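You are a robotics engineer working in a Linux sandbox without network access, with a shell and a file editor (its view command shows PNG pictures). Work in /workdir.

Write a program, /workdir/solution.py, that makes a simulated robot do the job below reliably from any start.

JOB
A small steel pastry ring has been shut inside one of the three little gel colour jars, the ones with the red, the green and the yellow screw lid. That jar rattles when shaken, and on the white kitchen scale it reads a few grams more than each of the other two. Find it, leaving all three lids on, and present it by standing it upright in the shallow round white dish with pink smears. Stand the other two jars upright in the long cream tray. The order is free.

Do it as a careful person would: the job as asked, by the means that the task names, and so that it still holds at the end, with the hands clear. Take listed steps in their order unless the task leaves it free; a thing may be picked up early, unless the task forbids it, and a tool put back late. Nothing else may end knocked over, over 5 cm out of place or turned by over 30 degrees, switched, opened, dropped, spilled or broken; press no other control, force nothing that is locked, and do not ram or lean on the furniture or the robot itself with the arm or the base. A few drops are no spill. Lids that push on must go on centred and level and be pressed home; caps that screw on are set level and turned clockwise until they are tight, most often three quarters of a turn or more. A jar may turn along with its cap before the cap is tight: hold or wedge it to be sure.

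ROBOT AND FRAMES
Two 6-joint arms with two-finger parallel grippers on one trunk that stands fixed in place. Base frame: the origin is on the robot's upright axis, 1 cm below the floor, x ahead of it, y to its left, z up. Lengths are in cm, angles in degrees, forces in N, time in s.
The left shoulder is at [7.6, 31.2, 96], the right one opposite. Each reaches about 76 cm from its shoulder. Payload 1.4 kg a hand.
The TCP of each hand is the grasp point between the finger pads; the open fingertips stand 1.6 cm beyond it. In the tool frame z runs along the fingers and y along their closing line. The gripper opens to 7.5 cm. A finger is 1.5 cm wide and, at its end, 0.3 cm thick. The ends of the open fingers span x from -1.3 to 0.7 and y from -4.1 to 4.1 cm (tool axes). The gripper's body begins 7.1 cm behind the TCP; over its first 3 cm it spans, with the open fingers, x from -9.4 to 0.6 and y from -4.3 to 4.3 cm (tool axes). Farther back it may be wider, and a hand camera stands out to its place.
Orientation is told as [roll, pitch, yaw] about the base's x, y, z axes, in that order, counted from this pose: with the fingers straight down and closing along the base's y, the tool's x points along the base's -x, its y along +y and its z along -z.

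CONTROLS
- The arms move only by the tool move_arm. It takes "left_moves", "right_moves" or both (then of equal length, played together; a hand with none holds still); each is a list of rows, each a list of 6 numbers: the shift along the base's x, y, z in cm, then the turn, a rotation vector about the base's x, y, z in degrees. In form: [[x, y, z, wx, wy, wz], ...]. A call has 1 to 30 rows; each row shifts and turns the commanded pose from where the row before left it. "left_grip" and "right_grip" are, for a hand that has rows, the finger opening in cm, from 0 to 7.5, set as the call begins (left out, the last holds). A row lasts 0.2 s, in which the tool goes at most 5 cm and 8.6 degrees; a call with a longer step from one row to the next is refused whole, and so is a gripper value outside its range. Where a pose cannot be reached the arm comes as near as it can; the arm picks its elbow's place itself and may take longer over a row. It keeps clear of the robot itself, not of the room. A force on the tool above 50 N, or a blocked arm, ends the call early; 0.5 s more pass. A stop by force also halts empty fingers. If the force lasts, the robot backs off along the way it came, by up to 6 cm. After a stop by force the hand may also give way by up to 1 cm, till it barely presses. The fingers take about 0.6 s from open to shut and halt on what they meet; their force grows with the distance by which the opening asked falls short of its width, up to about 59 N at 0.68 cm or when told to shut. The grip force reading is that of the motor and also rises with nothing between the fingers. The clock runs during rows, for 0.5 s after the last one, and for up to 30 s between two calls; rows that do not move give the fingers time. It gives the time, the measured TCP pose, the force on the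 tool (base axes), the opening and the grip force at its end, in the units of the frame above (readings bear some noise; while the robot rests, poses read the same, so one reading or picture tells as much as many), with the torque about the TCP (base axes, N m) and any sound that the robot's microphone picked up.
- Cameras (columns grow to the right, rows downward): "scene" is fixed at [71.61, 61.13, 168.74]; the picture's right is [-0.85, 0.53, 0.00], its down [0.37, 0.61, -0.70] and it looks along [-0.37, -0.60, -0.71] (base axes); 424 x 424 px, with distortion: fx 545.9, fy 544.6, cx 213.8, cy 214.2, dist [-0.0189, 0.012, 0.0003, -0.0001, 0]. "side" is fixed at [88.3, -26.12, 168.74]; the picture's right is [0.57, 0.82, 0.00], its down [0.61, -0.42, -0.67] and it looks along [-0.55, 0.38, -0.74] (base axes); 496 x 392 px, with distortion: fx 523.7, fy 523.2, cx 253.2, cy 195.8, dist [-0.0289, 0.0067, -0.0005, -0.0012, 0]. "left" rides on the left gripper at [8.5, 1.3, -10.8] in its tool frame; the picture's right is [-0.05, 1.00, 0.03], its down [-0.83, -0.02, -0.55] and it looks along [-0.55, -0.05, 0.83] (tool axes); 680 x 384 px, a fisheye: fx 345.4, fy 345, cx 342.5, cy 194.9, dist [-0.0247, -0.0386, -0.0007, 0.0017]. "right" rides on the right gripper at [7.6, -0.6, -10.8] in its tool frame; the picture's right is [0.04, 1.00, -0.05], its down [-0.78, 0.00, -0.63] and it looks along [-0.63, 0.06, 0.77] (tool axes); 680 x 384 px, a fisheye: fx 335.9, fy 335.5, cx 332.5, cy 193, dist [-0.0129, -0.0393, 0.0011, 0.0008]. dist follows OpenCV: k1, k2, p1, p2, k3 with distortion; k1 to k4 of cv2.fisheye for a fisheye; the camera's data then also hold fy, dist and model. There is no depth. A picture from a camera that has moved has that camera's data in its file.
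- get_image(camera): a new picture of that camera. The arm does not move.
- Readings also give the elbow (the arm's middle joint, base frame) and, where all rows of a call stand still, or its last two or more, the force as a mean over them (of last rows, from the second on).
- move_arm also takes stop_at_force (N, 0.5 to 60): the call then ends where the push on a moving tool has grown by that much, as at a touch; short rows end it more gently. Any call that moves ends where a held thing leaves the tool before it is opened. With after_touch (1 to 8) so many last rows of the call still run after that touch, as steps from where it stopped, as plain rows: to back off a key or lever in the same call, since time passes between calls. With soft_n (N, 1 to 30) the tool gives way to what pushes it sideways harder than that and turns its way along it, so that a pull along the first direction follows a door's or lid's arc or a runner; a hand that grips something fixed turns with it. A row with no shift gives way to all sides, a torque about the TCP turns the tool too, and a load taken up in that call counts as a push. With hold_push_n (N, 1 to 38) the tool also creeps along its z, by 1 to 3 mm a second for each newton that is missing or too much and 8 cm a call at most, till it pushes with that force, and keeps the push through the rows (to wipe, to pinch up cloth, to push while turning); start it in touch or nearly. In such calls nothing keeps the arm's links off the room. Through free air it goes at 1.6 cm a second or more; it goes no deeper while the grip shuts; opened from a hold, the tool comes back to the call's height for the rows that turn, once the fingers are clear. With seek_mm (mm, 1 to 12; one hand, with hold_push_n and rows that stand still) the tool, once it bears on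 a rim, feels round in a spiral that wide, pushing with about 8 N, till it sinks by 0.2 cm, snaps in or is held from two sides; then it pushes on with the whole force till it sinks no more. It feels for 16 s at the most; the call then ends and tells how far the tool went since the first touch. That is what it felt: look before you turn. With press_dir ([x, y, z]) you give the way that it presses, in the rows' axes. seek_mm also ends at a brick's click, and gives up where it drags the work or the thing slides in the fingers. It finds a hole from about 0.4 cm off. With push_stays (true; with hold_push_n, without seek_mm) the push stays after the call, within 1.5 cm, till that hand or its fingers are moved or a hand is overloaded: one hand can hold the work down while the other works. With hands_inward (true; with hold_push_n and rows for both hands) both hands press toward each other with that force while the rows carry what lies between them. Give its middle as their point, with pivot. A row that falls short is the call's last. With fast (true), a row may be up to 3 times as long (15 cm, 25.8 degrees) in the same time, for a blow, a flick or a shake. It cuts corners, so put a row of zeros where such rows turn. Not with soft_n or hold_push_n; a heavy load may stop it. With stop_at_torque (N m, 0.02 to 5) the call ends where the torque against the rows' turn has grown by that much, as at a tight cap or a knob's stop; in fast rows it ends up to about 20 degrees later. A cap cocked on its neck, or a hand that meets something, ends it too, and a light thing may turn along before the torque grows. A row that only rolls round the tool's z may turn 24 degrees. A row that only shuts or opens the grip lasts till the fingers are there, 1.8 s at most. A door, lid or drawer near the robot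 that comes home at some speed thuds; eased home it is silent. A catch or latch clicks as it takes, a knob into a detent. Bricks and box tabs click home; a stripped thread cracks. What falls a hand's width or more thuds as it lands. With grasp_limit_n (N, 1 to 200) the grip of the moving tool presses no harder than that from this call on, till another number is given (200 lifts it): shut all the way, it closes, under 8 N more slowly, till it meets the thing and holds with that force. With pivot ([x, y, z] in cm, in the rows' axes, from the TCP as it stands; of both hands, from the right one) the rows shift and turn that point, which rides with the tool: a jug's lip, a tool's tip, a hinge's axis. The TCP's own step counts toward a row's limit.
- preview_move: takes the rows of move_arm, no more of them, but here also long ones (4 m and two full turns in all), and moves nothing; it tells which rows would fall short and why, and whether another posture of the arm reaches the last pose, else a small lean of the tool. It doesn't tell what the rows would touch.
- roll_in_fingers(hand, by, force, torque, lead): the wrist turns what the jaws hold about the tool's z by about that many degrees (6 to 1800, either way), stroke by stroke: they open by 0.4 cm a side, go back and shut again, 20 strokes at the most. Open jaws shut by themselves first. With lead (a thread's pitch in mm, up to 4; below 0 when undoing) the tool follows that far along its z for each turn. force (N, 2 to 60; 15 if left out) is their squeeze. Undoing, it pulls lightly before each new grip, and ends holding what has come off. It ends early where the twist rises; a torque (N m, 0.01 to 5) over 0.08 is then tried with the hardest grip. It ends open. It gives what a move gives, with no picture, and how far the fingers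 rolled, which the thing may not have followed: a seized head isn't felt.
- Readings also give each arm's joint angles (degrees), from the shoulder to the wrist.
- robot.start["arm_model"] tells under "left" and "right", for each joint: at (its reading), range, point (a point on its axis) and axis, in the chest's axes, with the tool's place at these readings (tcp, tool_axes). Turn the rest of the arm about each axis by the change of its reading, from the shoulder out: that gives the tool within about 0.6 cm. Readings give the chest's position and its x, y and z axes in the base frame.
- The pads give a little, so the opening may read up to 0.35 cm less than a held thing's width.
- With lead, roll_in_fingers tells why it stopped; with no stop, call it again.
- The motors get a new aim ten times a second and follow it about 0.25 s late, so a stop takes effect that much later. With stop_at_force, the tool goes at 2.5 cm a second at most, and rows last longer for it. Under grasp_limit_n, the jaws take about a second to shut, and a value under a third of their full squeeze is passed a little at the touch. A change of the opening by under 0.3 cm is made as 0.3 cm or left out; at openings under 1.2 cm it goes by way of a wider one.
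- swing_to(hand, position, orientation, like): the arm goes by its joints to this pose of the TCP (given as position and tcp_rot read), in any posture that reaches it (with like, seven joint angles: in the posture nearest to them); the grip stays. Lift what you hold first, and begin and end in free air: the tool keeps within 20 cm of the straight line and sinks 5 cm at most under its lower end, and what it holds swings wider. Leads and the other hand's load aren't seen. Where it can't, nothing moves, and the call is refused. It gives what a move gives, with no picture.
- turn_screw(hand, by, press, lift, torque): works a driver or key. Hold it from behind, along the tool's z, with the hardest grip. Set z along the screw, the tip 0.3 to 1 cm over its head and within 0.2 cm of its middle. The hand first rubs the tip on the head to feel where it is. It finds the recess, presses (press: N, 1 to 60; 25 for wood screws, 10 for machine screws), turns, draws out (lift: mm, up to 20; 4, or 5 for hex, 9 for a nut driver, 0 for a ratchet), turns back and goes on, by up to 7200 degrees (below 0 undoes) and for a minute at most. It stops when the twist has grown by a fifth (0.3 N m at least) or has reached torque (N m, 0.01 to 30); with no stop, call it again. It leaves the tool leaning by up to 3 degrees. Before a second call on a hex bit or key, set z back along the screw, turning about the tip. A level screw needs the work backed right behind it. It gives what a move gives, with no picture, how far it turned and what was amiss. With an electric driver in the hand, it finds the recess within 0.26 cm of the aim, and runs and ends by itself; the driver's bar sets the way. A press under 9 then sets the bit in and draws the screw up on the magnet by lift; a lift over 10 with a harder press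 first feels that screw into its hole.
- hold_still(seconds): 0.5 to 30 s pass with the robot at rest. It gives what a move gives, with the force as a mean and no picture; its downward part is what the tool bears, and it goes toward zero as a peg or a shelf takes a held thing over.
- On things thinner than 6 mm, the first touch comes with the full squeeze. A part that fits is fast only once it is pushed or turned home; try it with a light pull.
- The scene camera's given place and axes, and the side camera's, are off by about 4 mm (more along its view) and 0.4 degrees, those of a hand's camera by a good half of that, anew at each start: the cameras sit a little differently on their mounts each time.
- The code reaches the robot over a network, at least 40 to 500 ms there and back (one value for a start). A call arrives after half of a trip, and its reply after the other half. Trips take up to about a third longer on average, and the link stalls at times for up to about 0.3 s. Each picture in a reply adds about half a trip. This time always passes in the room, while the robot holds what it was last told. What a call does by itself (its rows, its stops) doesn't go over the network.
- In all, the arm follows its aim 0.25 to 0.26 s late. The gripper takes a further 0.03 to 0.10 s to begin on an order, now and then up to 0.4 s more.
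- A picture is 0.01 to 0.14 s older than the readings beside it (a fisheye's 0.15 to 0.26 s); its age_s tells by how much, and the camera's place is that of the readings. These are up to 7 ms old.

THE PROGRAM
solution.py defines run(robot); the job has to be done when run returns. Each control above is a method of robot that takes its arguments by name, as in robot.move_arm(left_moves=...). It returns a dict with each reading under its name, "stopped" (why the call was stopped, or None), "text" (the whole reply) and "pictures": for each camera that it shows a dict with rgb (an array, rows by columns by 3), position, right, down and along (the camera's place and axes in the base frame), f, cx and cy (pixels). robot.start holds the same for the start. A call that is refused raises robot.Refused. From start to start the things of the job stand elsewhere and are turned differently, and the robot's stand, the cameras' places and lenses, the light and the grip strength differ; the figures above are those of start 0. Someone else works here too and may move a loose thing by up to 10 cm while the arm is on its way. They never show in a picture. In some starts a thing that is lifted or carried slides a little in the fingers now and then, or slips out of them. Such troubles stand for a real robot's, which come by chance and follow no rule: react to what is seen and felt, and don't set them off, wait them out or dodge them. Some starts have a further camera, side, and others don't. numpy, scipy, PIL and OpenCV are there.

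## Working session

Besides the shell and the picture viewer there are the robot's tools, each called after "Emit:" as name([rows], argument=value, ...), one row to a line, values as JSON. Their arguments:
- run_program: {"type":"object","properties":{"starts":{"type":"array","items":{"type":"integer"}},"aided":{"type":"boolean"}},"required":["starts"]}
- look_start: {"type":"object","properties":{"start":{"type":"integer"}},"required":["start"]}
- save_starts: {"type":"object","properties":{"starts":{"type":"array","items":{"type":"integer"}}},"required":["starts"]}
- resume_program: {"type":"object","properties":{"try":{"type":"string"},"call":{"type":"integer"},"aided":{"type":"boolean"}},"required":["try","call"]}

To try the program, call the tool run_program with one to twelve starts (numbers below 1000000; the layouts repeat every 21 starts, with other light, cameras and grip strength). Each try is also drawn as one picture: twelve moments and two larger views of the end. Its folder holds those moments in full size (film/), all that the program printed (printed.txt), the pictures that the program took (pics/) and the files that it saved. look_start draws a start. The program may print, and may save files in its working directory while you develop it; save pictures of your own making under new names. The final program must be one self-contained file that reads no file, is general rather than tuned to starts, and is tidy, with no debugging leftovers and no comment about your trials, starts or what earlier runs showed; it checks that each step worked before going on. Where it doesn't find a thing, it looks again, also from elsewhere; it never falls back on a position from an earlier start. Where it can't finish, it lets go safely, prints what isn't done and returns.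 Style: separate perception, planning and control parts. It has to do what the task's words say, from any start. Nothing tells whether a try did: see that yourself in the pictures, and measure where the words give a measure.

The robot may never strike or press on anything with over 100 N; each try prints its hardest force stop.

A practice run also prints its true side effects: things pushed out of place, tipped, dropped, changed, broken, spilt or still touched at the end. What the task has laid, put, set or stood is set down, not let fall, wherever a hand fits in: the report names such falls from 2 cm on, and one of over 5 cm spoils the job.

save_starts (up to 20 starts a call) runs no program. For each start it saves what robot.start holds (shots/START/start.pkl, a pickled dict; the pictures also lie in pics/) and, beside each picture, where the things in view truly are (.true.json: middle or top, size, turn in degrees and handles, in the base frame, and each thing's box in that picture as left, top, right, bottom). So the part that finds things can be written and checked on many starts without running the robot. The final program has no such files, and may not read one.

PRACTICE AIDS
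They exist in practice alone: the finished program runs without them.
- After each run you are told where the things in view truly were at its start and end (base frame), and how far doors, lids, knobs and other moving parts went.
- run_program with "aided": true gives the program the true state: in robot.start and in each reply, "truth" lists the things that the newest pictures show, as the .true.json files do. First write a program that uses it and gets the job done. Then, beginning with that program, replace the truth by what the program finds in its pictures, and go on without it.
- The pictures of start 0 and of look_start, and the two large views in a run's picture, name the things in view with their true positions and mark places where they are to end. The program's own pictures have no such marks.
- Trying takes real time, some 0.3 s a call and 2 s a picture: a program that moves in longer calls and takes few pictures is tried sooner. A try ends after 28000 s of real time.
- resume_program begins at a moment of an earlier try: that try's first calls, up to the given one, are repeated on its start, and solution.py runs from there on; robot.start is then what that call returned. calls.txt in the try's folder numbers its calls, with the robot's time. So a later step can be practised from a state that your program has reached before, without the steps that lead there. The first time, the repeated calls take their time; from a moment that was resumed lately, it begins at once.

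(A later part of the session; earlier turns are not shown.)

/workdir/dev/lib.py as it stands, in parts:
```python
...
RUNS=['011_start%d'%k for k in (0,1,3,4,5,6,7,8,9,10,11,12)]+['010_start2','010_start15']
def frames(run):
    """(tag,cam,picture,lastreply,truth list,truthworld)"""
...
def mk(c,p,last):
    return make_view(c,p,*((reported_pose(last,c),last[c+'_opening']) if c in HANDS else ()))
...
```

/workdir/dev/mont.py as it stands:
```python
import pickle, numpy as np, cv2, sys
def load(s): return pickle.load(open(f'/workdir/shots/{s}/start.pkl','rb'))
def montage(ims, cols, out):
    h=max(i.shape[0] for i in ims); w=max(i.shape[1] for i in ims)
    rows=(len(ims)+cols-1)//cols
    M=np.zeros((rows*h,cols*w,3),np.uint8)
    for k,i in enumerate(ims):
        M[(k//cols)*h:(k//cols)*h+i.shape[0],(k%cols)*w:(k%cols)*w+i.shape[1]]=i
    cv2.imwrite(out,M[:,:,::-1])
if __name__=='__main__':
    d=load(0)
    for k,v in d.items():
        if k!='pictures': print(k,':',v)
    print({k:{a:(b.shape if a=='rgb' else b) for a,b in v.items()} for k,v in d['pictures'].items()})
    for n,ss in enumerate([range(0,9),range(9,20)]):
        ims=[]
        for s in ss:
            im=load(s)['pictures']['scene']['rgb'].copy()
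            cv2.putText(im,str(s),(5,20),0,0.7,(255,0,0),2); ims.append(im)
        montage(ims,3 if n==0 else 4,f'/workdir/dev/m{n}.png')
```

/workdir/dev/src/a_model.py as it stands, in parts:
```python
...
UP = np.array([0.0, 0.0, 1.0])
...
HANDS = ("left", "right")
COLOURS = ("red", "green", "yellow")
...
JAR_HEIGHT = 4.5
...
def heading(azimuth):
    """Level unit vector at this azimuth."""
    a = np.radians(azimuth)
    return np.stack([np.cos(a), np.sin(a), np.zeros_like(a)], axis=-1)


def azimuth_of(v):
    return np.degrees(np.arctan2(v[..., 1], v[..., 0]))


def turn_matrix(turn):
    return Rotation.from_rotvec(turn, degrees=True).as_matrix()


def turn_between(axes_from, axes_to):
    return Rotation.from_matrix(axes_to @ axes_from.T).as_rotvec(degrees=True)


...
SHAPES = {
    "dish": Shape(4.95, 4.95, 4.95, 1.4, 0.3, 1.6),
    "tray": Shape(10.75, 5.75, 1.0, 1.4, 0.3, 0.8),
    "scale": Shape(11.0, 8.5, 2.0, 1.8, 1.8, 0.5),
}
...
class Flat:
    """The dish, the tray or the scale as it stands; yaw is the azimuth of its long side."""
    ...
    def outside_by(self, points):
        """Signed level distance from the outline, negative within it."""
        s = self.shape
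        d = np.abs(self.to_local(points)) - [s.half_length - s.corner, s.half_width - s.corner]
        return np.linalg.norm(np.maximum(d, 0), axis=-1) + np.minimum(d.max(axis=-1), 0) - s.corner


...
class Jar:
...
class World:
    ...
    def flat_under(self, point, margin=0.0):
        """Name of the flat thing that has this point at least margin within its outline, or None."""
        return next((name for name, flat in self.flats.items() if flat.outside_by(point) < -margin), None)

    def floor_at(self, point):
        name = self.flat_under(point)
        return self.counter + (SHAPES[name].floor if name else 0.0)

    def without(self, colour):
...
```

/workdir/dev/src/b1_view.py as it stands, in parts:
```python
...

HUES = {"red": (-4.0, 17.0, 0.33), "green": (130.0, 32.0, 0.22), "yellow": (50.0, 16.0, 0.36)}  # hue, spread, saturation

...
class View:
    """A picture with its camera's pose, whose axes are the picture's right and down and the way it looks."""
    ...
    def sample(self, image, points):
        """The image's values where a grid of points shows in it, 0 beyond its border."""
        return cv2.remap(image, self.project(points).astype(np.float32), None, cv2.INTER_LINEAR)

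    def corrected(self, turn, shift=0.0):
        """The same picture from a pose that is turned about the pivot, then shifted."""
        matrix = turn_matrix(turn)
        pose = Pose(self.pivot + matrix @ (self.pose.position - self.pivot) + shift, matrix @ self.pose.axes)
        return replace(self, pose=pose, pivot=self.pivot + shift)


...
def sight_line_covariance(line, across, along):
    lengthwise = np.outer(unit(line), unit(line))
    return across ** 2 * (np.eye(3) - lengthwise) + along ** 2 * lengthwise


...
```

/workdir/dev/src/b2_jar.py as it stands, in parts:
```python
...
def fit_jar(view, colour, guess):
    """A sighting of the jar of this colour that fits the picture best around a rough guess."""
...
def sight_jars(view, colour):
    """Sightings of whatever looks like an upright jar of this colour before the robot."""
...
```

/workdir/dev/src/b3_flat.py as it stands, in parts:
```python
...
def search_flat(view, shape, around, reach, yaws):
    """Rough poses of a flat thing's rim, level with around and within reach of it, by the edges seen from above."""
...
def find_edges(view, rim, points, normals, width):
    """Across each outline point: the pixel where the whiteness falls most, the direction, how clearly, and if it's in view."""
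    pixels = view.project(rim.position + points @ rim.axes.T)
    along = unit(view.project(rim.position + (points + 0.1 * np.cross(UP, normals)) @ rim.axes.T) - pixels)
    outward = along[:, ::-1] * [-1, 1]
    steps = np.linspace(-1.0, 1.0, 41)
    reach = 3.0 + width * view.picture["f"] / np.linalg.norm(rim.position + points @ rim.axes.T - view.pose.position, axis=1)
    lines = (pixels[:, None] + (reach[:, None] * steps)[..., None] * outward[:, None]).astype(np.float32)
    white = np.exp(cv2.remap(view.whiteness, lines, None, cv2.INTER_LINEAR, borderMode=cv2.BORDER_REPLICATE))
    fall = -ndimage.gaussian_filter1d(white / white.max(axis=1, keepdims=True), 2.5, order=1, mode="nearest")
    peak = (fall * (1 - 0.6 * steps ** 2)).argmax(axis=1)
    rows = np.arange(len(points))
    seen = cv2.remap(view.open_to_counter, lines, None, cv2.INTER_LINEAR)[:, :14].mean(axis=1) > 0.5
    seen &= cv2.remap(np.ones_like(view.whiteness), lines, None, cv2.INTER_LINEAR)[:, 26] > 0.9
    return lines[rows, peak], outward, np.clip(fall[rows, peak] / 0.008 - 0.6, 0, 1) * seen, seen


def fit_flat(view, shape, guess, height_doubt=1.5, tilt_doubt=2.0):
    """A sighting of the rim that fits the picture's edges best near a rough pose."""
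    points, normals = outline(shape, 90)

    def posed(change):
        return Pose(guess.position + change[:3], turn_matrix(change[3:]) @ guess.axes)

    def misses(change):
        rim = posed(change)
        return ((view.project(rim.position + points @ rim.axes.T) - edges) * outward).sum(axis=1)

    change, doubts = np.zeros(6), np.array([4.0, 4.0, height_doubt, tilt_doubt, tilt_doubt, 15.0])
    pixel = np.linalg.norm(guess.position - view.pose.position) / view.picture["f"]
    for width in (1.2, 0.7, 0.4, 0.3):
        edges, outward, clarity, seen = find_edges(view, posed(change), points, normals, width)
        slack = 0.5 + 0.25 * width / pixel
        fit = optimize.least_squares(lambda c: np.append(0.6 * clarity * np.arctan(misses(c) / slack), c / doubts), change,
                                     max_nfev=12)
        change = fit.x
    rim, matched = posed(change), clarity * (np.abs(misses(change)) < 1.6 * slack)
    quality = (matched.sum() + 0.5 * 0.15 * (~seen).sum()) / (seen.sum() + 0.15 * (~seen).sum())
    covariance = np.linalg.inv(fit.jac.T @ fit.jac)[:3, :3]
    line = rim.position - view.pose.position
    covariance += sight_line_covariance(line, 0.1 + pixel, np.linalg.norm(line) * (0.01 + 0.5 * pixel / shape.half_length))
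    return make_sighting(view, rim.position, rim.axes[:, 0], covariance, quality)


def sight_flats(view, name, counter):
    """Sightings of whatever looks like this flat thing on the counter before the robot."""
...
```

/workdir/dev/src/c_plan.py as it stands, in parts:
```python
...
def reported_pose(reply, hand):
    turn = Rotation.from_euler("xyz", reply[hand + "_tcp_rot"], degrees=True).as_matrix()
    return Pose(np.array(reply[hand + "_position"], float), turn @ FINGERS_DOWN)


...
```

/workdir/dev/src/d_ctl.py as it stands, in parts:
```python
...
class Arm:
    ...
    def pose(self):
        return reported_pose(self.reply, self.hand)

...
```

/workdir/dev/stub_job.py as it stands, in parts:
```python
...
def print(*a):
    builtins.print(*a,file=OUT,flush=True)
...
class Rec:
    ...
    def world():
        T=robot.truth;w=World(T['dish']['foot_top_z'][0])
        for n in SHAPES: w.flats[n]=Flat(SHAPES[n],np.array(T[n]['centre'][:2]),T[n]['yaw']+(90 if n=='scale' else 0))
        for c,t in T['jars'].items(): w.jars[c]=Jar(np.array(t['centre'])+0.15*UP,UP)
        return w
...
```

View /workdir/dev/m0.png

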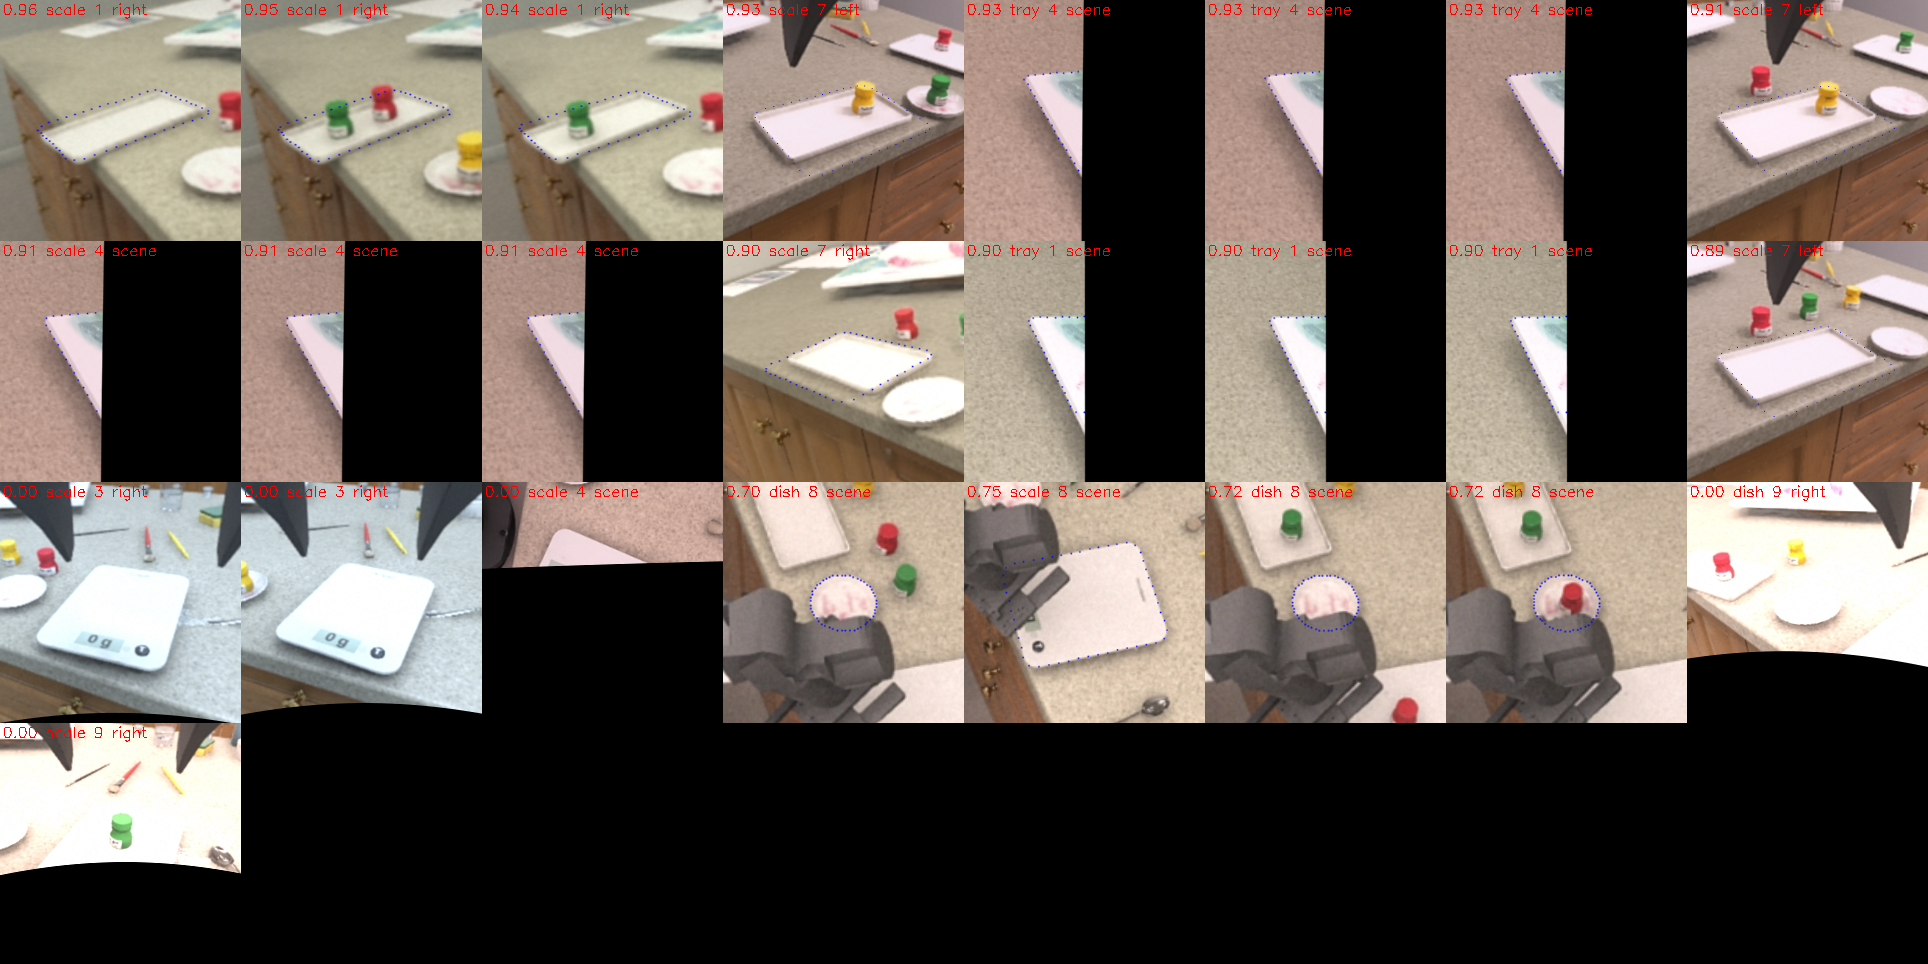

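```bash
cd /workdir/dev; grep -h -B1 -A1 MOVED /workdir/runs/011_start1/out.txt; python3 - <<'E'
s=open('src/b3_flat.py').read()
s=s.replace("""    return lines[rows, peak], outward, np.clip(fall[rows, peak] / 0.008 - 0.6, 0, 1) * seen, seen
""","""    inside = np.where(steps < steps[peak, None], white, 1e-9).max(axis=1)
    as_white = np.clip(3 + np.log(inside / np.percentile(inside[seen], 70)) / 0.2, 0, 1) if seen.any() else 0.0
    return lines[rows, peak], outward, np.clip(fall[rows, peak] / 0.008 - 0.6, 0, 1) * as_white * seen, seen
""")
s=s.replace("""    quality = (matched.sum() + 0.5 * 0.15 * (~seen).sum()) / (seen.sum() + 0.15 * (~seen).sum())
""","""    quality = matched.sum() / (seen.sum() + 0.3 * (~seen).sum()) - 0.03 * ((change / doubts)[2:5] ** 2).sum()
""")
s=s.replace("(0.01 + 0.5 * pixel / shape.half_length)","(0.02 + 0.5 * pixel / shape.half_width)")
open('src/b3_flat.py','w').write(s)
E
cat > src/b4_survey.py <<'E'
# ---- All pictures together ----

def pose_doubts(camera):
    """How far off a camera's given pose may be: its turn about three axes and its shift along them."""
    return np.repeat([2.5, 0.6] if camera in HANDS else [0.35, 0.4], 3)


def agreeing_groups(views, sightings):
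    """For each sighting, the best one from each camera that agrees with it; the group with the most support first."""
    places, covariances = [], []
    for sighting in sightings:
        view, (turn, shift) = views[sighting.camera], pose_doubts(sighting.camera)[[0, 3]]
        places.append(sighting.place(view))
        lever = places[-1] - view.pivot
        covariances.append(view.pose.axes @ sighting.covariance @ view.pose.axes.T
                           + sight_line_covariance(lever, shift + np.radians(turn) * np.linalg.norm(lever), shift))
    groups = []
    for seed, place, covariance in zip(sightings, places, covariances):
        near = [s for s, p, c in zip(sightings, places, covariances)
                if (p - place) @ np.linalg.solve(c + covariance, p - place) < 11.0]
        group = {s.camera: s for s in [*sorted(near, key=lambda s: s.quality), seed]}
        groups.append(sorted(group.values(), key=lambda s: -s.quality))
    return sorted(groups, key=support, reverse=True)


def support(group):
    return sum(sighting.quality ** 4 for sighting in group)


def adjust(views, groups, levels, known):
    """Fits the things' places, the counter's height and the cameras' errors to all sightings at once.

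    levels gives each thing's height over the counter and its doubt. Things that have stayed where the
    known world has them keep the result in line with it.
    """
    cameras, names = list(views), list(groups)
    doubts = np.array([pose_doubts(camera) for camera in cameras])
    anchors = [(k, known.place(name)) for k, name in enumerate(names) if known.has(name)]
    terms = [(k, s, np.linalg.inv(np.linalg.cholesky(s.covariance))) for k, name in enumerate(names) for s in groups[name]]
    level, level_doubt = np.array([levels[name] for name in names]).T

    def unpack(x):
        return x[:doubts.size].reshape(-1, 6), x[doubts.size:-1].reshape(-1, 3), x[-1]

    def softened(misses, limit):
        return misses / (1 + (misses / limit) ** 2) ** 0.35

    def residuals(x):
        errors, places, counter = unpack(x)
        poses = {camera: views[camera].corrected(e[:3], e[3:]).pose for camera, e in zip(cameras, errors)}
        seen = [softened(weight @ ((places[k] - poses[s.camera].position) @ poses[s.camera].axes - s.point), 2.0)
                for k, s, weight in terms]
        kept = [np.tanh(places[k, :2] - place) for k, place in anchors]
        return np.concatenate([(errors / doubts).ravel(), *seen, *kept, (places[:, 2] - counter - level) / level_doubt,
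                               [(counter - known.counter) / 0.4 if known.counter else 0.0]])

    first = np.array([np.median([s.place(views[s.camera]) for s in groups[name]], axis=0) for name in names])
    guess = np.concatenate([np.zeros(doubts.size), first.ravel(), [np.median(first[:, 2] - level)]])
    errors, places, counter = unpack(optimize.least_squares(residuals, guess, ftol=1e-4, max_nfev=25).x)
    return {camera: views[camera].corrected(e[:3], e[3:]) for camera, e in zip(cameras, errors)}, dict(zip(names, places)), counter


def choose_flats(views, counter):
    """The best supported sightings of dish, tray and scale that don't claim the same patch of the counter."""
    options = [(name, group) for name in SHAPES
               for group in agreeing_groups(views, [s for view in views.values() for s in sight_flats(view, name, counter)])]
    flats, groups = {}, {}
    for name, group in sorted(options, key=lambda option: -support(option[1])):
        view = views[group[0].camera]
        yaw = (azimuth_of(view.pose.axes @ group[0].direction) + 90.0) % 180.0 - 90.0
        flat = Flat(SHAPES[name], group[0].place(view)[:2], yaw)
        apart = all(min(flat.outside_by(other.centre), other.outside_by(flat.centre)) > 1.0 for other in flats.values())
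        if name not in flats and apart and support(group) > 0.5:
            flats[name], groups[name] = flat, group
    return flats, groups


def survey(views, known, colours):
    """The world as these views show it, and the views with their poses corrected. What isn't found is left out."""
    groups = {}
    for colour in colours:
        options = agreeing_groups(views, [s for view in views.values() for s in sight_jars(view, colour)])
        if options and support(options[0]) > 0.5:
            groups[colour] = options[0]
    if not groups:
        return World(known.counter), views

    def jar_levels(world, doubt):
        spots = {colour: groups[colour][0].place(aligned[groups[colour][0].camera]) for colour in colours if colour in groups}
        return {colour: (world.step_at(spot) + JAR_HEIGHT / 2, doubt) for colour, spot in spots.items()}

    aligned = views
    aligned, _, counter = adjust(views, groups, jar_levels(known, 0.7), known)
    flats, flat_groups = choose_flats(aligned, counter)
    levels = {**jar_levels(World(flats=flats), 0.25), **{name: (SHAPES[name].rim, 0.15) for name in flats}}
    aligned, places, counter = adjust(views, {**groups, **flat_groups}, levels, known)
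    return World(counter, {colour: Jar(places[colour], UP) for colour in groups},
                 {name: replace(flat, centre=places[name][:2]) for name, flat in flats.items()}), aligned


E
python3 - <<'E'
s=open('/workdir/dev/src/a_model.py').read()
s=s.replace('''    def floor_at(self, point):
        name = self.flat_under(point)
        return self.counter + (SHAPES[name].floor if name else 0.0)
''','''    def step_at(self, point):
        """How much higher than on the counter a jar stands at this point."""
        name = self.flat_under(point)
        return SHAPES[name].floor if name else 0.0

    def floor_at(self, point):
        return self.counter + self.step_at(point)

    def has(self, name):
        return name in self.jars or name in self.flats

    def place(self, name):
        return self.jars[name].middle[:2] if name in self.jars else self.flats[name].centre
''')
open('/workdir/dev/src/a_model.py','w').write(s)
E
cat > ts.py <<'E'
exec(open('lib.py').read())
np.set_printoptions(precision=1,suppress=True,linewidth=170)
cams=sys.argv[1].split(',');t0=time.time();n=0;A=[]
for run in RUNS[:12]:
    S=[]
    for tag,c,p,last,tr,w in frames(run):
        if tag!='survey': continue
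        if c=='left': S.append({})
        S[-1][c]=(p,last,w)
    known=World()
    for k,s in enumerate(S[::2]):
        V={c:mk(c,*s[c][:2]) for c in s if c in cams or (k==0 and c in HANDS)};w=s['right'][2]
        e,al=survey(V,known,COLOURS);known=e;n+=1
        N=[x for x in (*COLOURS,*SHAPES) if e.has(x)];D=np.array([e.place(x)-w.place(x) for x in N]);rel=np.linalg.norm(D-np.median(D,axis=0),axis=1)
        A.append((e.counter-w.counter,np.linalg.norm(np.median(D,axis=0)),rel.max()))
        if len(N)<6 or rel.max()>.7 or abs(A[-1][0])>.8: print(run,k,'missing',{*COLOURS,*SHAPES}-set(N),'dz %.1f'%A[-1][0],np.median(D,axis=0),rel)
print((time.time()-t0)/n,n);np.set_printoptions(precision=2);print(np.percentile(A,[0,10,50,90,100],axis=0).T)
E
export OMP_NUM_THREADS=1; python3 ts.py left,right,scene > o1 & python3 ts.py left,scene > o2; wait; cat o1 o2
```

```text
011_start3 1 missing set() dz -0.1 [-0.4 -0.8] [0.2 0.1 0.1 0.1 0.8 0.2]
011_start3 2 missing set() dz -0.1 [-0.3 -0.7] [0.1 0.1 0.1 0.1 0.7 0.2]
011_start3 3 missing set() dz -0.0 [-0.3 -0.7] [0.1 0.1 0.  0.1 0.7 0.3]
011_start4 0 missing set() dz 0.9 [ 0.1 -0.4] [0.1 0.  0.1 0.  0.2 0.2]
011_start4 1 missing set() dz 0.9 [ 0.1 -0.4] [0.  0.1 0.  0.1 0.1 0.2]
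011_start4 2 missing set() dz 0.9 [ 0.2 -0.4] [0.  0.1 0.  0.1 0.  0.1]
011_start4 3 missing set() dz 1.0 [ 0.2 -0.4] [0.1 0.1 0.  0.1 0.1 0.1]
011_start6 0 missing set() dz -0.9 [-0.3 -0.6] [0.1 0.2 0.1 0.1 0.6 0.4]
1.5364961054014123 46
[[-0.9  -0.61 -0.03  0.46  0.96]
 [ 0.08  0.11  0.34  0.67  1.06]
 [ 0.07  0.12  0.29  0.63  0.81]]
011_start3 1 missing set() dz -0.2 [-0.5 -1. ] [0.8 0.2 0.2 0.1 1.  0.5]
011_start3 2 missing set() dz -0.3 [-0.4 -0.9] [0.1 0.1 0.1 0.2 0.9 0.5]
011_start3 3 missing set() dz -0.3 [-0.5 -0.9] [0.1 0.2 0.2 0.1 0.9 0.5]
011_start3 4 missing set() dz -0.3 [-0.5 -0.9] [0.  0.3 0.2 0.1 0.9 0.5]
011_start4 0 missing set() dz 0.9 [ 0.1 -0.4] [0.1 0.  0.1 0.  0.2 0.2]
011_start4 1 missing set() dz 0.9 [ 0.  -0.3] [0.  0.1 0.  0.  0.2 0. ]
011_start6 0 missing set() dz -0.9 [-0.3 -0.6] [0.1 0.2 0.1 0.1 0.6 0.4]
011_start7 3 missing set() dz -0.2 [ 0.1 -0.3] [0.3 0.1 0.4 0.1 0.7 0. ]
1.1060624433600383 46
[[-0.9  -0.7  -0.15  0.51  0.92]
 [ 0.1   0.17  0.33  0.83  1.13]
 [ 0.07  0.15  0.27  0.71  0.99]]
```

```bash
cd /workdir/dev; sed -i 's/"yellow": (50.0, 16.0, 0.36)/"yellow": (52.0, 18.0, 0.38)/' src/b1_view.py
cat > src/b5_close.py <<'E'
# ---- Close looks with a working hand ----

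def blend(view, sighting, expected, doubt):
    """The likeliest place of a thing, given a sighting and a place where it is expected with this doubt."""
    covariance = view.pose.axes @ sighting.covariance @ view.pose.axes.T + doubt ** 2 * np.eye(3)
    return expected + doubt ** 2 * np.linalg.solve(covariance, sighting.place(view) - expected)


def spot_jar(view, colour, expected, doubt):
    """The jar as a hand's camera sees it near where it is expected, or None."""
    sighting = fit_jar(view, colour, expected)
    if sighting.quality < 0.7 or np.linalg.norm(sighting.place(view) - expected.middle) > 2.0 + 2 * doubt:
        return None
    return Jar(blend(view, sighting, expected.middle, doubt), expected.axis)


def spot_flat(view, flat, rim_centre):
    """The centre of a flat thing's rim as a hand's camera sees it near where it is expected, or None."""
    guesses = [guess for lift in (-0.8, 0.0, 0.8)
               for guess in search_flat(view, flat.shape, rim_centre + lift * UP, (3.0, 3.0), flat.yaw + np.array([-4, 0, 4]))]
    sighting = max((fit_flat(view, flat.shape, guess) for guess in guesses), key=lambda s: s.quality, default=None)
    return blend(view, sighting, rim_centre, 1.0) if sighting and sighting.quality > 0.45 else None


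E
cat > tg.py <<'E'
exec(open('lib.py').read())
np.set_printoptions(precision=1,suppress=True,linewidth=170)
H=[];J=[];Z=[]
for run in RUNS[int(sys.argv[1]):12:2]:
    F=list(frames(run));S={c:(p,last,w) for tag,c,p,last,tr,w in [f for f in F if f[0]=='survey'][:4]}
    V={c:mk(c,*S[c][:2]) for c in S};e,al=survey(V,World(),COLOURS)
    skew={h:turn_between(V[h].pose.axes,al[h].pose.axes)@V[h].pose.axes for h in HANDS}
    for tag,c,p,last,tr,w in F:
        k=tag.split()
        if c not in HANDS or k[0] not in('high','pre','at','held','hover'): continue
        v=mk(c,p,last);v=v.corrected(v.pose.axes@skew[c]);P=reported_pose(last,c);col=k[1];true=w.jars[col]
        if k[0]=='high': off=np.zeros(3);row=[]
        if k[0] in('high','pre','at'):
            j=spot_jar(v,col,Jar(true.middle+off,UP),1.3)
            if j is None: print(run,tag,'NONE')
            else: off=j.middle-true.middle
            row.append(off);hang=(true.middle+off-P.position)@P.axes
            if k[0]=='at': J.append(np.r_[row[0]-row[2],row[1]-row[2],row[2]])
        else:
            ex=P.position+P.axes@(hang*[1,0,1]);s=fit_jar(v,col,Jar(ex,UP));j=spot_jar(v,col,Jar(ex,UP),.5)
            if j is None: print(run,tag,'NONE',round(s.quality,2),s.place(v)-ex);continue
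            if k[0]=='held':
                if np.linalg.norm(j.middle-ex)>.6: print(run,tag,'held shift',j.middle-ex,round(s.quality,2),'off change',j.middle-true.middle-off)
                hang=(j.middle-P.position)@P.axes;z0=(true.middle[2],P.position[2])
            elif k[2]!='None':
                f=w.flats[k[2]];rc=np.r_[f.centre,w.counter+f.shape.rim];r=spot_flat(v,f,rc+off)
                e0=(rc+off-ex)-(rc-true.middle);Z.append((true.middle[2]-z0[0],P.position[2]-z0[1]))
                if r is None: print(run,tag,'FLAT NONE');continue
                e1=(r-j.middle)-(rc-true.middle);H.append((k[2],np.linalg.norm(e0[:2]),e0[2],np.linalg.norm(e1[:2]),e1[2]))
                if H[-1][3]>.8: print(run,tag,e0,e1)
np.set_printoptions(precision=2)
print('high-at, pre-at, at');print(np.percentile(J,[0,10,50,90,100],axis=0))
Z=np.array(Z);print('true dz, reading dz, diff',np.percentile(np.c_[Z,Z[:,0]-Z[:,1]],[0,10,50,90,100],axis=0).T)
for n in SHAPES: print(n,np.percentile([h[1:] for h in H if h[0]==n],[0,50,100],axis=0).T.tolist().__repr__() and np.percentile([h[1:] for h in H if h[0]==n],[0,50,100],axis=0).T.ravel())
E
export OMP_NUM_THREADS=1; python3 tg.py 0 > o1 2>&1 & python3 tg.py 1 > o2 2>&1; wait; cat o1 o2
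```

```text
011_start0 held green held shift [-0.  -0.3 -0.7] 0.87 off change [-0.1  0.1  0. ]
011_start3 held red held shift [-0.6 -0.3 -2.3] 0.94 off change [-0.3 -0.4  0.4]
011_start3 held red held shift [-0.2 -0.7  0.5] 0.95 off change [-0.4 -0.5  0.3]
011_start3 held red held shift [-0.5 -0.4 -0.3] 0.92 off change [-0.4 -0.3 -0.3]
011_start7 hover green dish [ 0.3 -1.   0.1] [-0.8 -0.5  0.5]
011_start7 hover red tray [ 0.6 -0.8 -0.6] [-0.1  1.  -1.2]
011_start11 held yellow held shift [-0.5  0.2  0.6] 0.83 off change [-0.4  0.2  0.4]
high-at, pre-at, at
[[-0.84 -0.23 -0.45 -0.38 -0.18 -0.43 -0.51 -0.72 -1.35]
 [-0.46 -0.06 -0.29 -0.17 -0.05 -0.17 -0.2  -0.49 -0.61]
 [-0.08  0.09 -0.07 -0.03  0.05 -0.08  0.22  0.02  0.55]
 [ 0.22  0.25  0.17  0.14  0.15  0.16  0.71  1.08  1.35]
 [ 0.52  0.4   0.32  0.31  0.25  0.32  1.19  1.41  1.95]]
true dz, reading dz, diff [[-1.6  -0.9  -0.3   0.2   0.4 ]
 [-1.27 -0.84 -0.14  0.41  0.76]
 [-1.51 -0.5  -0.12  0.21  0.39]]
dish [ 0.09  0.43  1.24 -1.42 -0.1   0.26  0.29  0.44  0.96 -0.19  0.07  0.52]
tray [ 0.07  0.56  2.04 -0.6  -0.37 -0.12  0.17  0.5   1.01 -1.19 -0.06  0.14]
scale [ 0.15  0.67  1.39 -0.55  0.14  0.47  0.03  0.28  0.57 -0.23 -0.1   0.26]
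011_start1 hover green tray [ 0.8 -0.9 -0.4] [-0.5 -0.7  0.4]
011_start6 held green held shift [ 0.1 -0.1 -1.5] 0.85 off change [-0.3 -0.5  0.3]
011_start8 held yellow held shift [-0.1  0.1 -0.9] 0.89 off change [ 0.2 -0.2 -0.3]
011_start10 hover green scale [-0.1  0.8  0.3] [-0.9  0.2  0.3]
011_start10 hover red tray [ 0.2 -1.  -0.8] [-0.6  2.1 -0.2]
011_start12 hover green tray [ 0.1 -0.2 -0.5] [-0.6 -0.6  0.1]
011_start12 hover yellow tray [-0.6 -1.   0.5] [-0.8 -0.5  0.2]
high-at, pre-at, at
[[-0.72 -0.49 -0.47 -0.49 -0.19 -0.35 -0.53 -0.94 -0.32]
 [-0.48 -0.08 -0.28 -0.33 -0.09 -0.22 -0.19 -0.3   0.05]
 [-0.02  0.21 -0.11 -0.03  0.07 -0.06  0.18  0.09  0.57]
 [ 0.25  0.38  0.08  0.19  0.24  0.18  0.71  1.02  1.46]
 [ 0.52  0.51  0.42  0.36  0.35  0.38  1.01  1.14  1.92]]
true dz, reading dz, diff [[-2.3  -0.96 -0.2   0.18  0.4 ]
 [-1.56 -0.89 -0.24  0.44  0.68]
 [-0.82 -0.45  0.    0.32  0.51]]
dish [ 0.15  0.78  1.54 -0.19 -0.1   0.41  0.24  0.28  0.42 -0.13 -0.02  0.13]
tray [ 0.26  1.11  1.86 -0.78 -0.4   0.5   0.21  0.51  2.14 -0.29  0.05  0.37]
scale [ 0.25  0.82  1.34 -0.54  0.09  0.45  0.07  0.33  0.96 -0.39 -0.03  0.39]
```

```bash
cd /workdir/dev; cat > td.py <<'E'
exec(open('lib.py').read())
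out=[]
for run in RUNS[:12]:
    F=list(frames(run));S={c:(p,last,w) for tag,c,p,last,tr,w in [f for f in F if f[0]=='survey'][:4]}
    V={c:mk(c,*S[c][:2]) for c in S};e,al=survey(V,World(),COLOURS)
    skew={h:turn_between(V[h].pose.axes,al[h].pose.axes)@V[h].pose.axes for h in HANDS};nxt=0
    for i,(tag,c,p,last,tr,w) in enumerate(F):
        if c!='right' or not (tag.startswith('display') or (nxt and tag=='survey')): continue
        nxt=tag.startswith('display2')
        v=mk(c,p,last);v=v.corrected(v.pose.axes@skew[c]);f=w.flats['scale'];rc=np.r_[f.centre,w.counter+1.8]
        G=[g for lift in (-.8,0,.8) for g in search_flat(v,f.shape,rc+lift*UP,(3,3),f.yaw+np.array([-4,0,4]))]
        s=max((fit_flat(v,f.shape,g) for g in G),key=lambda s:s.quality,default=None)
        out.append((run,i,tag,p,v.pose,(s.place(v),azimuth_of(v.pose.axes@s.direction),s.quality) if s else (rc,f.yaw,0)))
pickle.dump(out,open('td.pkl','wb'))
E
cat > td2.py <<'E'
exec(open('lib.py').read())
ims=[]
for run,i,tag,p,pose,(rc,yaw,q) in pickle.load(open('td.pkl','rb')):
    v=View('right',p,pose,None);R=turn_matrix(yaw*UP)
    xs=-8.5-np.arange(-50,50)/18;ys=-np.arange(-80,80)/18
    g=rc+np.stack(np.broadcast_arrays(xs[:,None],ys[None],0.),-1)@R.T
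    im=v.sample(p['rgb'],g);cv2.putText(im,'%s %s %.2f'%(run[9:],tag[7:9],q),(2,12),0,.45,(255,0,0),1);ims.append(im)
montage(ims,12,'m0.png')
E
python3 td.py; python3 td2.py
```

```text
(no output)
```

View /workdir/dev/m0.png

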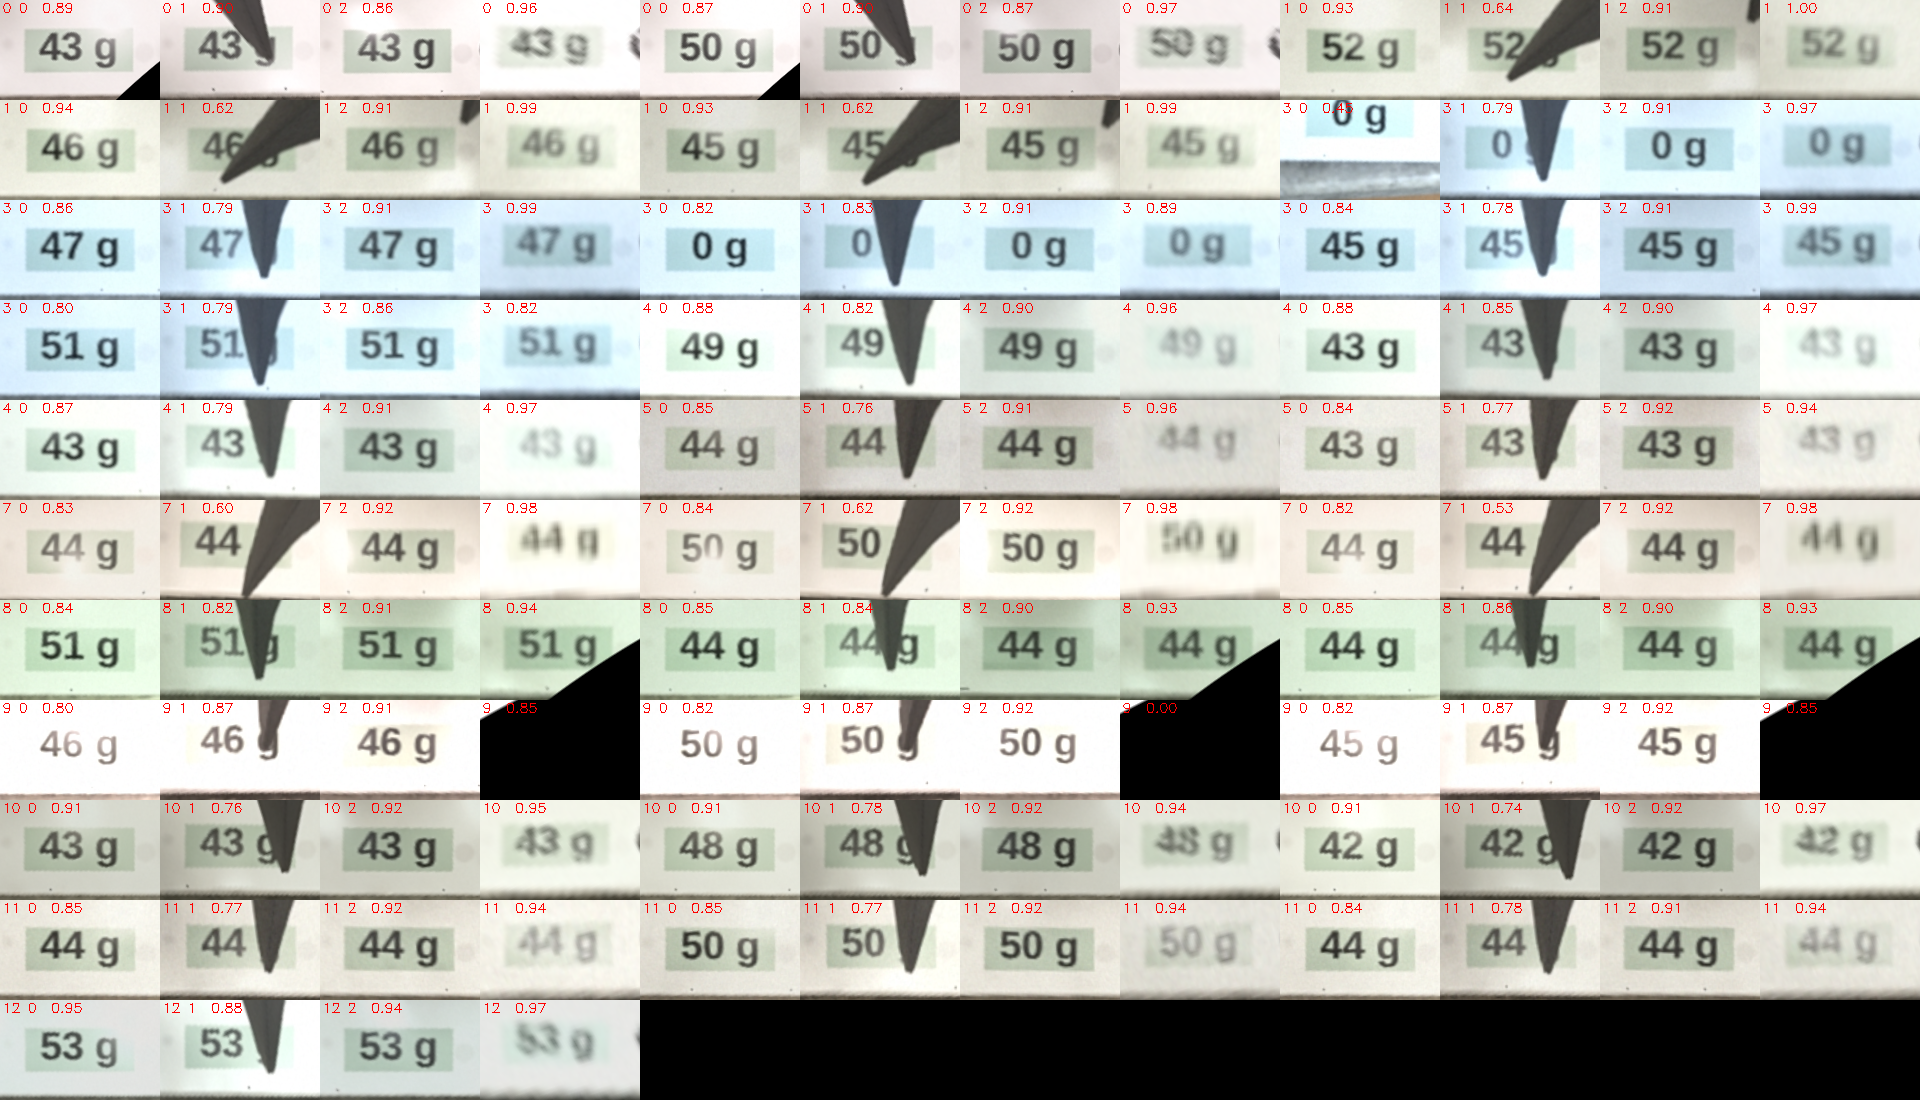

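```bash
cd /workdir/dev; cat /workdir/runs/011_start12/out.txt | grep -v grip; cat > td3.py <<'E'
exec(open('lib.py').read())
D=pickle.load(open('td.pkl','rb'))
LAB=[43,50,52,46,45,0,47,0,45,51,49,43,43,44,43,44,50,44,51,44,44,46,50,45,43,48,42,44,50,44,53]
K=32
def crop(k):
    run,i,tag,p,pose,(rc,yaw,q)=D[k];v=View('right',p,pose,None);R=turn_matrix(yaw*UP)
    xs=-8.4-np.arange(-60,60)/K;ys=-np.arange(-100,100)/K
    g=v.sample(p['rgb'][...,1].astype(np.float32),rc+np.stack(np.broadcast_arrays(xs[:,None],ys[None],0.),-1)@R.T)
    ink=1-g/cv2.morphologyEx(cv2.GaussianBlur(g,(0,0),2),cv2.MORPH_CLOSE,np.ones((29,29)));return np.clip(ink/np.percentile(ink,98.5),0,1).astype(np.float32)
C=[(LAB[n],crop(4*n+2)) for n in range(len(LAB)) if LAB[n]]
# align on the common "4_ g" / "5_ g" pattern
ref=C[7][1];mask=np.ones(ref.shape,np.uint8)
def align(a,ref):
    W=np.eye(2,3,dtype=np.float32);_,W=cv2.findTransformECC(ref,a,W,cv2.MOTION_TRANSLATION,(3,100,1e-5),None,9)
    g=cv2.matchTemplate(a,ref[35:100,122:175],cv2.TM_CCOEFF_NORMED);x,y=cv2.minMaxLoc(g)[3]
    return np.roll(a,(35-y,122-x),(0,1))
A=[(l,align(a,ref)) for l,a in C]
m=np.mean([a for l,a in A],0);ims=[m]
T={d:np.mean([a for l,a in A if l%10==d],0) for d in range(10)}
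ims+=[T[d] for d in range(10)]
f=T[4];print('pitch',np.argmax([(f[:,25:70]*f[:,25+s:70+s]).sum() for s in range(30,50)])+30)
for d in range(10):
    t=T[d][:,66:115]>.5;print(d,np.where(t.any(1))[0][[0,-1]],np.where(t[:,4:].any(0))[0][[0,-1]]+70)
t=m[:,118:180]>.5;print('g',np.where(t.any(1))[0][[0,-1]],np.where(t.any(0))[0][[0,-1]]+118)
pickle.dump((T,m),open('glyph.pkl','wb'))
montage([np.dstack([(255-255*i).astype(np.uint8)]*3) for i in ims],6,'m0.png')
E
python3 td3.py
```

```text
5.4 green scale right scale [ 56.2 -16.1] cost 4.4 pitch 52
46.1 green tray right tray [46.  20.3] cost 4.4 pitch 52
78.9 red scale left scale [ 52.7 -12.6] cost 5.5 pitch 50
121.4 red dish right dish [44.6  2.7] cost 0.3 pitch 24
152.8 yellow scale left scale [ 52.7 -12.6] cost 5.5 pitch 50
195.0 yellow tray left tray [44.2 29.1] cost 3.9 pitch 50
pitch 40
0 [29 77] [ 71 104]
1 [29 76] [ 72 104]
2 [29 78] [ 70 103]
3 [29 77] [ 70 104]
4 [29 76] [ 70 106]
5 [29 78] [ 71 104]
6 [30 78] [ 71 104]
7 [28 76] [ 71 103]
8 [29 78] [ 70 104]
9 [28 76] [ 71 104]
g [40 91] [130 164]
```

View /workdir/dev/m0.png

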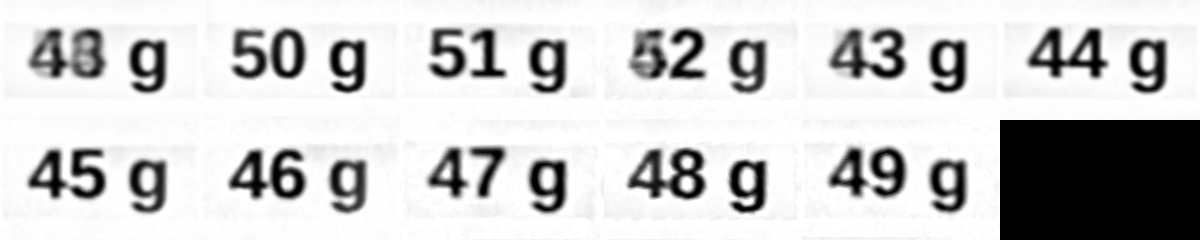

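```bash
cd /workdir/dev; python3 - <<'E'
import pickle,numpy as np,cv2
T,m=pickle.load(open('glyph.pkl','rb'))
cells=[T[d][25:81,68:108] for d in range(10)]+[m[37:93,128:168]]
rows=[[] for _ in range(14)]
for c in cells:
    c=np.clip((c/np.percentile(c,92)-.3)/.55,0,1);c=cv2.resize(c,(10,14),interpolation=cv2.INTER_AREA)
    for r in range(14): rows[r].append(''.join('.-+#'[int(round(x*3))] for x in c[r]))
art='\n'.join(' '.join(r) for r in rows);print(art)
open('src/b6_display.py','w').write('''# ---- The scale's display ----

DISPLAY_FROM_CENTRE = 8.6  # along the scale, toward its user
DISPLAY_PIXELS = 16.0  # to a cm
FONT = """
'''+art+'''
"""  # the digits and the unit, at half the resolution of the display's crop


def glyphs():
    cells = np.array([[[".-+#".index(mark) for mark in cell] for cell in row.split()] for row in FONT.strip().split("\\n")])
    return [cv2.resize(cell.astype(np.float32), None, fx=2, fy=2) for cell in cells.swapaxes(0, 1)]


def display_ink(view, centre, yaw):
    """A crop of the display as seen from straight above: 1 on the strokes, also where glare pales them, and 0 between."""
    ahead, left = -np.arange(-36, 37) / DISPLAY_PIXELS, -np.arange(-88, 57) / DISPLAY_PIXELS
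    points = centre + np.stack(np.broadcast_arrays(ahead[:, None], left[None], 0.0), axis=-1) @ turn_matrix(yaw * UP).T
    grey = cv2.GaussianBlur(view.sample(view.picture["rgb"].mean(axis=2, dtype=np.float32), points), (0, 0), 0.6) + 1
    ink = 1 - grey / cv2.morphologyEx(grey, cv2.MORPH_CLOSE, np.ones((15, 15)))
    darkest = cv2.GaussianBlur(cv2.dilate(ink, np.ones((9, 9))), (0, 0), 2.0)
    return ink / np.maximum(darkest, max(0.55 * np.percentile(ink, 98), 0.05))


def read_display(view, centre, yaw):
    """The grams that the display at centre shows, its text's top toward yaw; None unless every digit is clear."""
    ink = np.pad(display_ink(view, centre, yaw), ((10, 0), (80, 0)))
    *digits, unit_glyph = glyphs()
    height, width = unit_glyph.shape
    _, likeness, _, (column, row) = cv2.minMaxLoc(cv2.matchTemplate(ink[10:, 164:], unit_glyph, cv2.TM_CCOEFF_NORMED))
    if likeness < 0.75:
        return None
    column, row, text = column + 164 - 30, row + 10 - 6, ""
    while len(text) < 3:
        if ink[row:row + height, column:column + width - 2].mean() < 0.22:
            break
        cell = ink[row - 3:row + height + 3, column - 3:column + width + 3]
        matches = [cv2.matchTemplate(cell, digit, cv2.TM_CCOEFF_NORMED).max() for digit in digits]
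        second, best = np.sort(matches)[-2:]
        if best < 0.8 or best - second < 0.05:
            return None
        column, text = column - width, str(np.argmax(matches)) + text
    return int(text) if text else None


''')
E
cat > td4.py <<'E'
exec(open('lib.py').read())
D=pickle.load(open('td.pkl','rb'));rng=np.random.default_rng(0)
LAB=[43,50,52,46,45,0,47,0,45,51,49,43,43,44,43,44,50,44,51,44,44,46,50,45,43,48,42,44,50,44,53]
from collections import Counter
for jit in (0,1):
  C=Counter()
  for k,(run,i,tag,p,pose,(rc,yaw,q)) in enumerate(D):
    v=View('right',p,pose,None)
    for n in range(10 if jit else 1):
        r=read_display(v,rc-8.6*heading(yaw)+jit*rng.normal(0,.3,3),yaw+jit*rng.normal(0,2))
        res='ok' if r==LAB[k//4] else 'none' if r is None else 'WRONG';C[k%4,res]+=1
        if res=='WRONG' or (res=='none' and k%2==0 and not jit): print(run,tag,LAB[k//4],r)
  print(sorted(C.items()))
E
python3 td4.py
```

```text
.......... .......... .......... .......... .......... .......... .......... .-------.. .......... .....-.... ..........
...+#++-.. ...+++-... ..-+#++-.. ..-++++-.. .....+#+.. .-++++++-. ...-+++-.. -#######+. ..-+#++-.. ..-+##+-.. ..+##+-++-
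..+#####.. .-####+... .-######-. .-######-. ....+###.. .+##++++-. ..+#####-. .-+++####. .+##++##-. .+##++##-. .+##++###-
.-#+..+#+. .+++##-... .+#+.-+#+. .+#-..+#+. ...-####.. .+#-...... .-#+-.++-. .....-##+. .##-..+#+. .##-..+#+. -##-..-##-
.+#-..-#+. ....##-... .-+...+#+. ..-...-#+. ...+#+##.. .##-...... .+#-...... .....-#+.. .##-..+#+. -##...-##. -##....##-
.##-..-##. ....##-... ......+#+. .....-+#-. ..-#--##.. .##+-+-... .##-.--... .....##-.. .+#+..+#-. -##-..-##- -##....##-
.##-..-##. ....##-... .....+##-. ...-+##+.. .-#+..##.. .#######-. -######+.. ....+#+... ..+####-.. .+#+.-+##- -##....##-
.##-..-##- ....+#-... ....+##-.. ...-+##+.. .++...##.. .++---##+. -###--##+. ...-##-... .-##++#+.. .-###+###- -##-..-##-
.##-..-##. ....##-... ...+##-... .....-+#+. +#+..-##-. ......-##- -##-..-##. ...+#+.... -##-..+#+. ...---+##. .+##--###-
.+#-..-##. ....##-... ..+#+-.... --....-##- #########- ......-##- -##-..-##- ...##-.... +#+...-##. ......-#+. ..+##++##-
.+#+..+#+. ....##-... .+##-..... +##-..-##- -----+##+- --+...+##. .+#-..-##. ..-##-.... +##...-##. .-+-..+#-. .......##-
.-##++##-. .-++###++. -###++++-. .+##++##+. .....-##.. .##+-+##+. .-##++##+. ..-##-.... -##+--##+. .-##++#+.. .-+-..-##.
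..-####-.. .+######+. -#######+. ..+####+.. ......#+.. .-+####+.. ..+####+.. ..-#+..... .-#####+.. ..-+++-... .-##++##-.
....--.... .......... .-..---... ....--.... .......... ...---.... ....---... .......... ...----... .......... ..-++++-..
011_start3 display0 red 0 None
[((0, 'none'), 1), ((0, 'ok'), 30), ((1, 'none'), 31), ((2, 'ok'), 31), ((3, 'none'), 5), ((3, 'ok'), 26)]
[((0, 'none'), 18), ((0, 'ok'), 292), ((1, 'none'), 310), ((2, 'none'), 2), ((2, 'ok'), 308), ((3, 'none'), 84), ((3, 'ok'), 226)]
```

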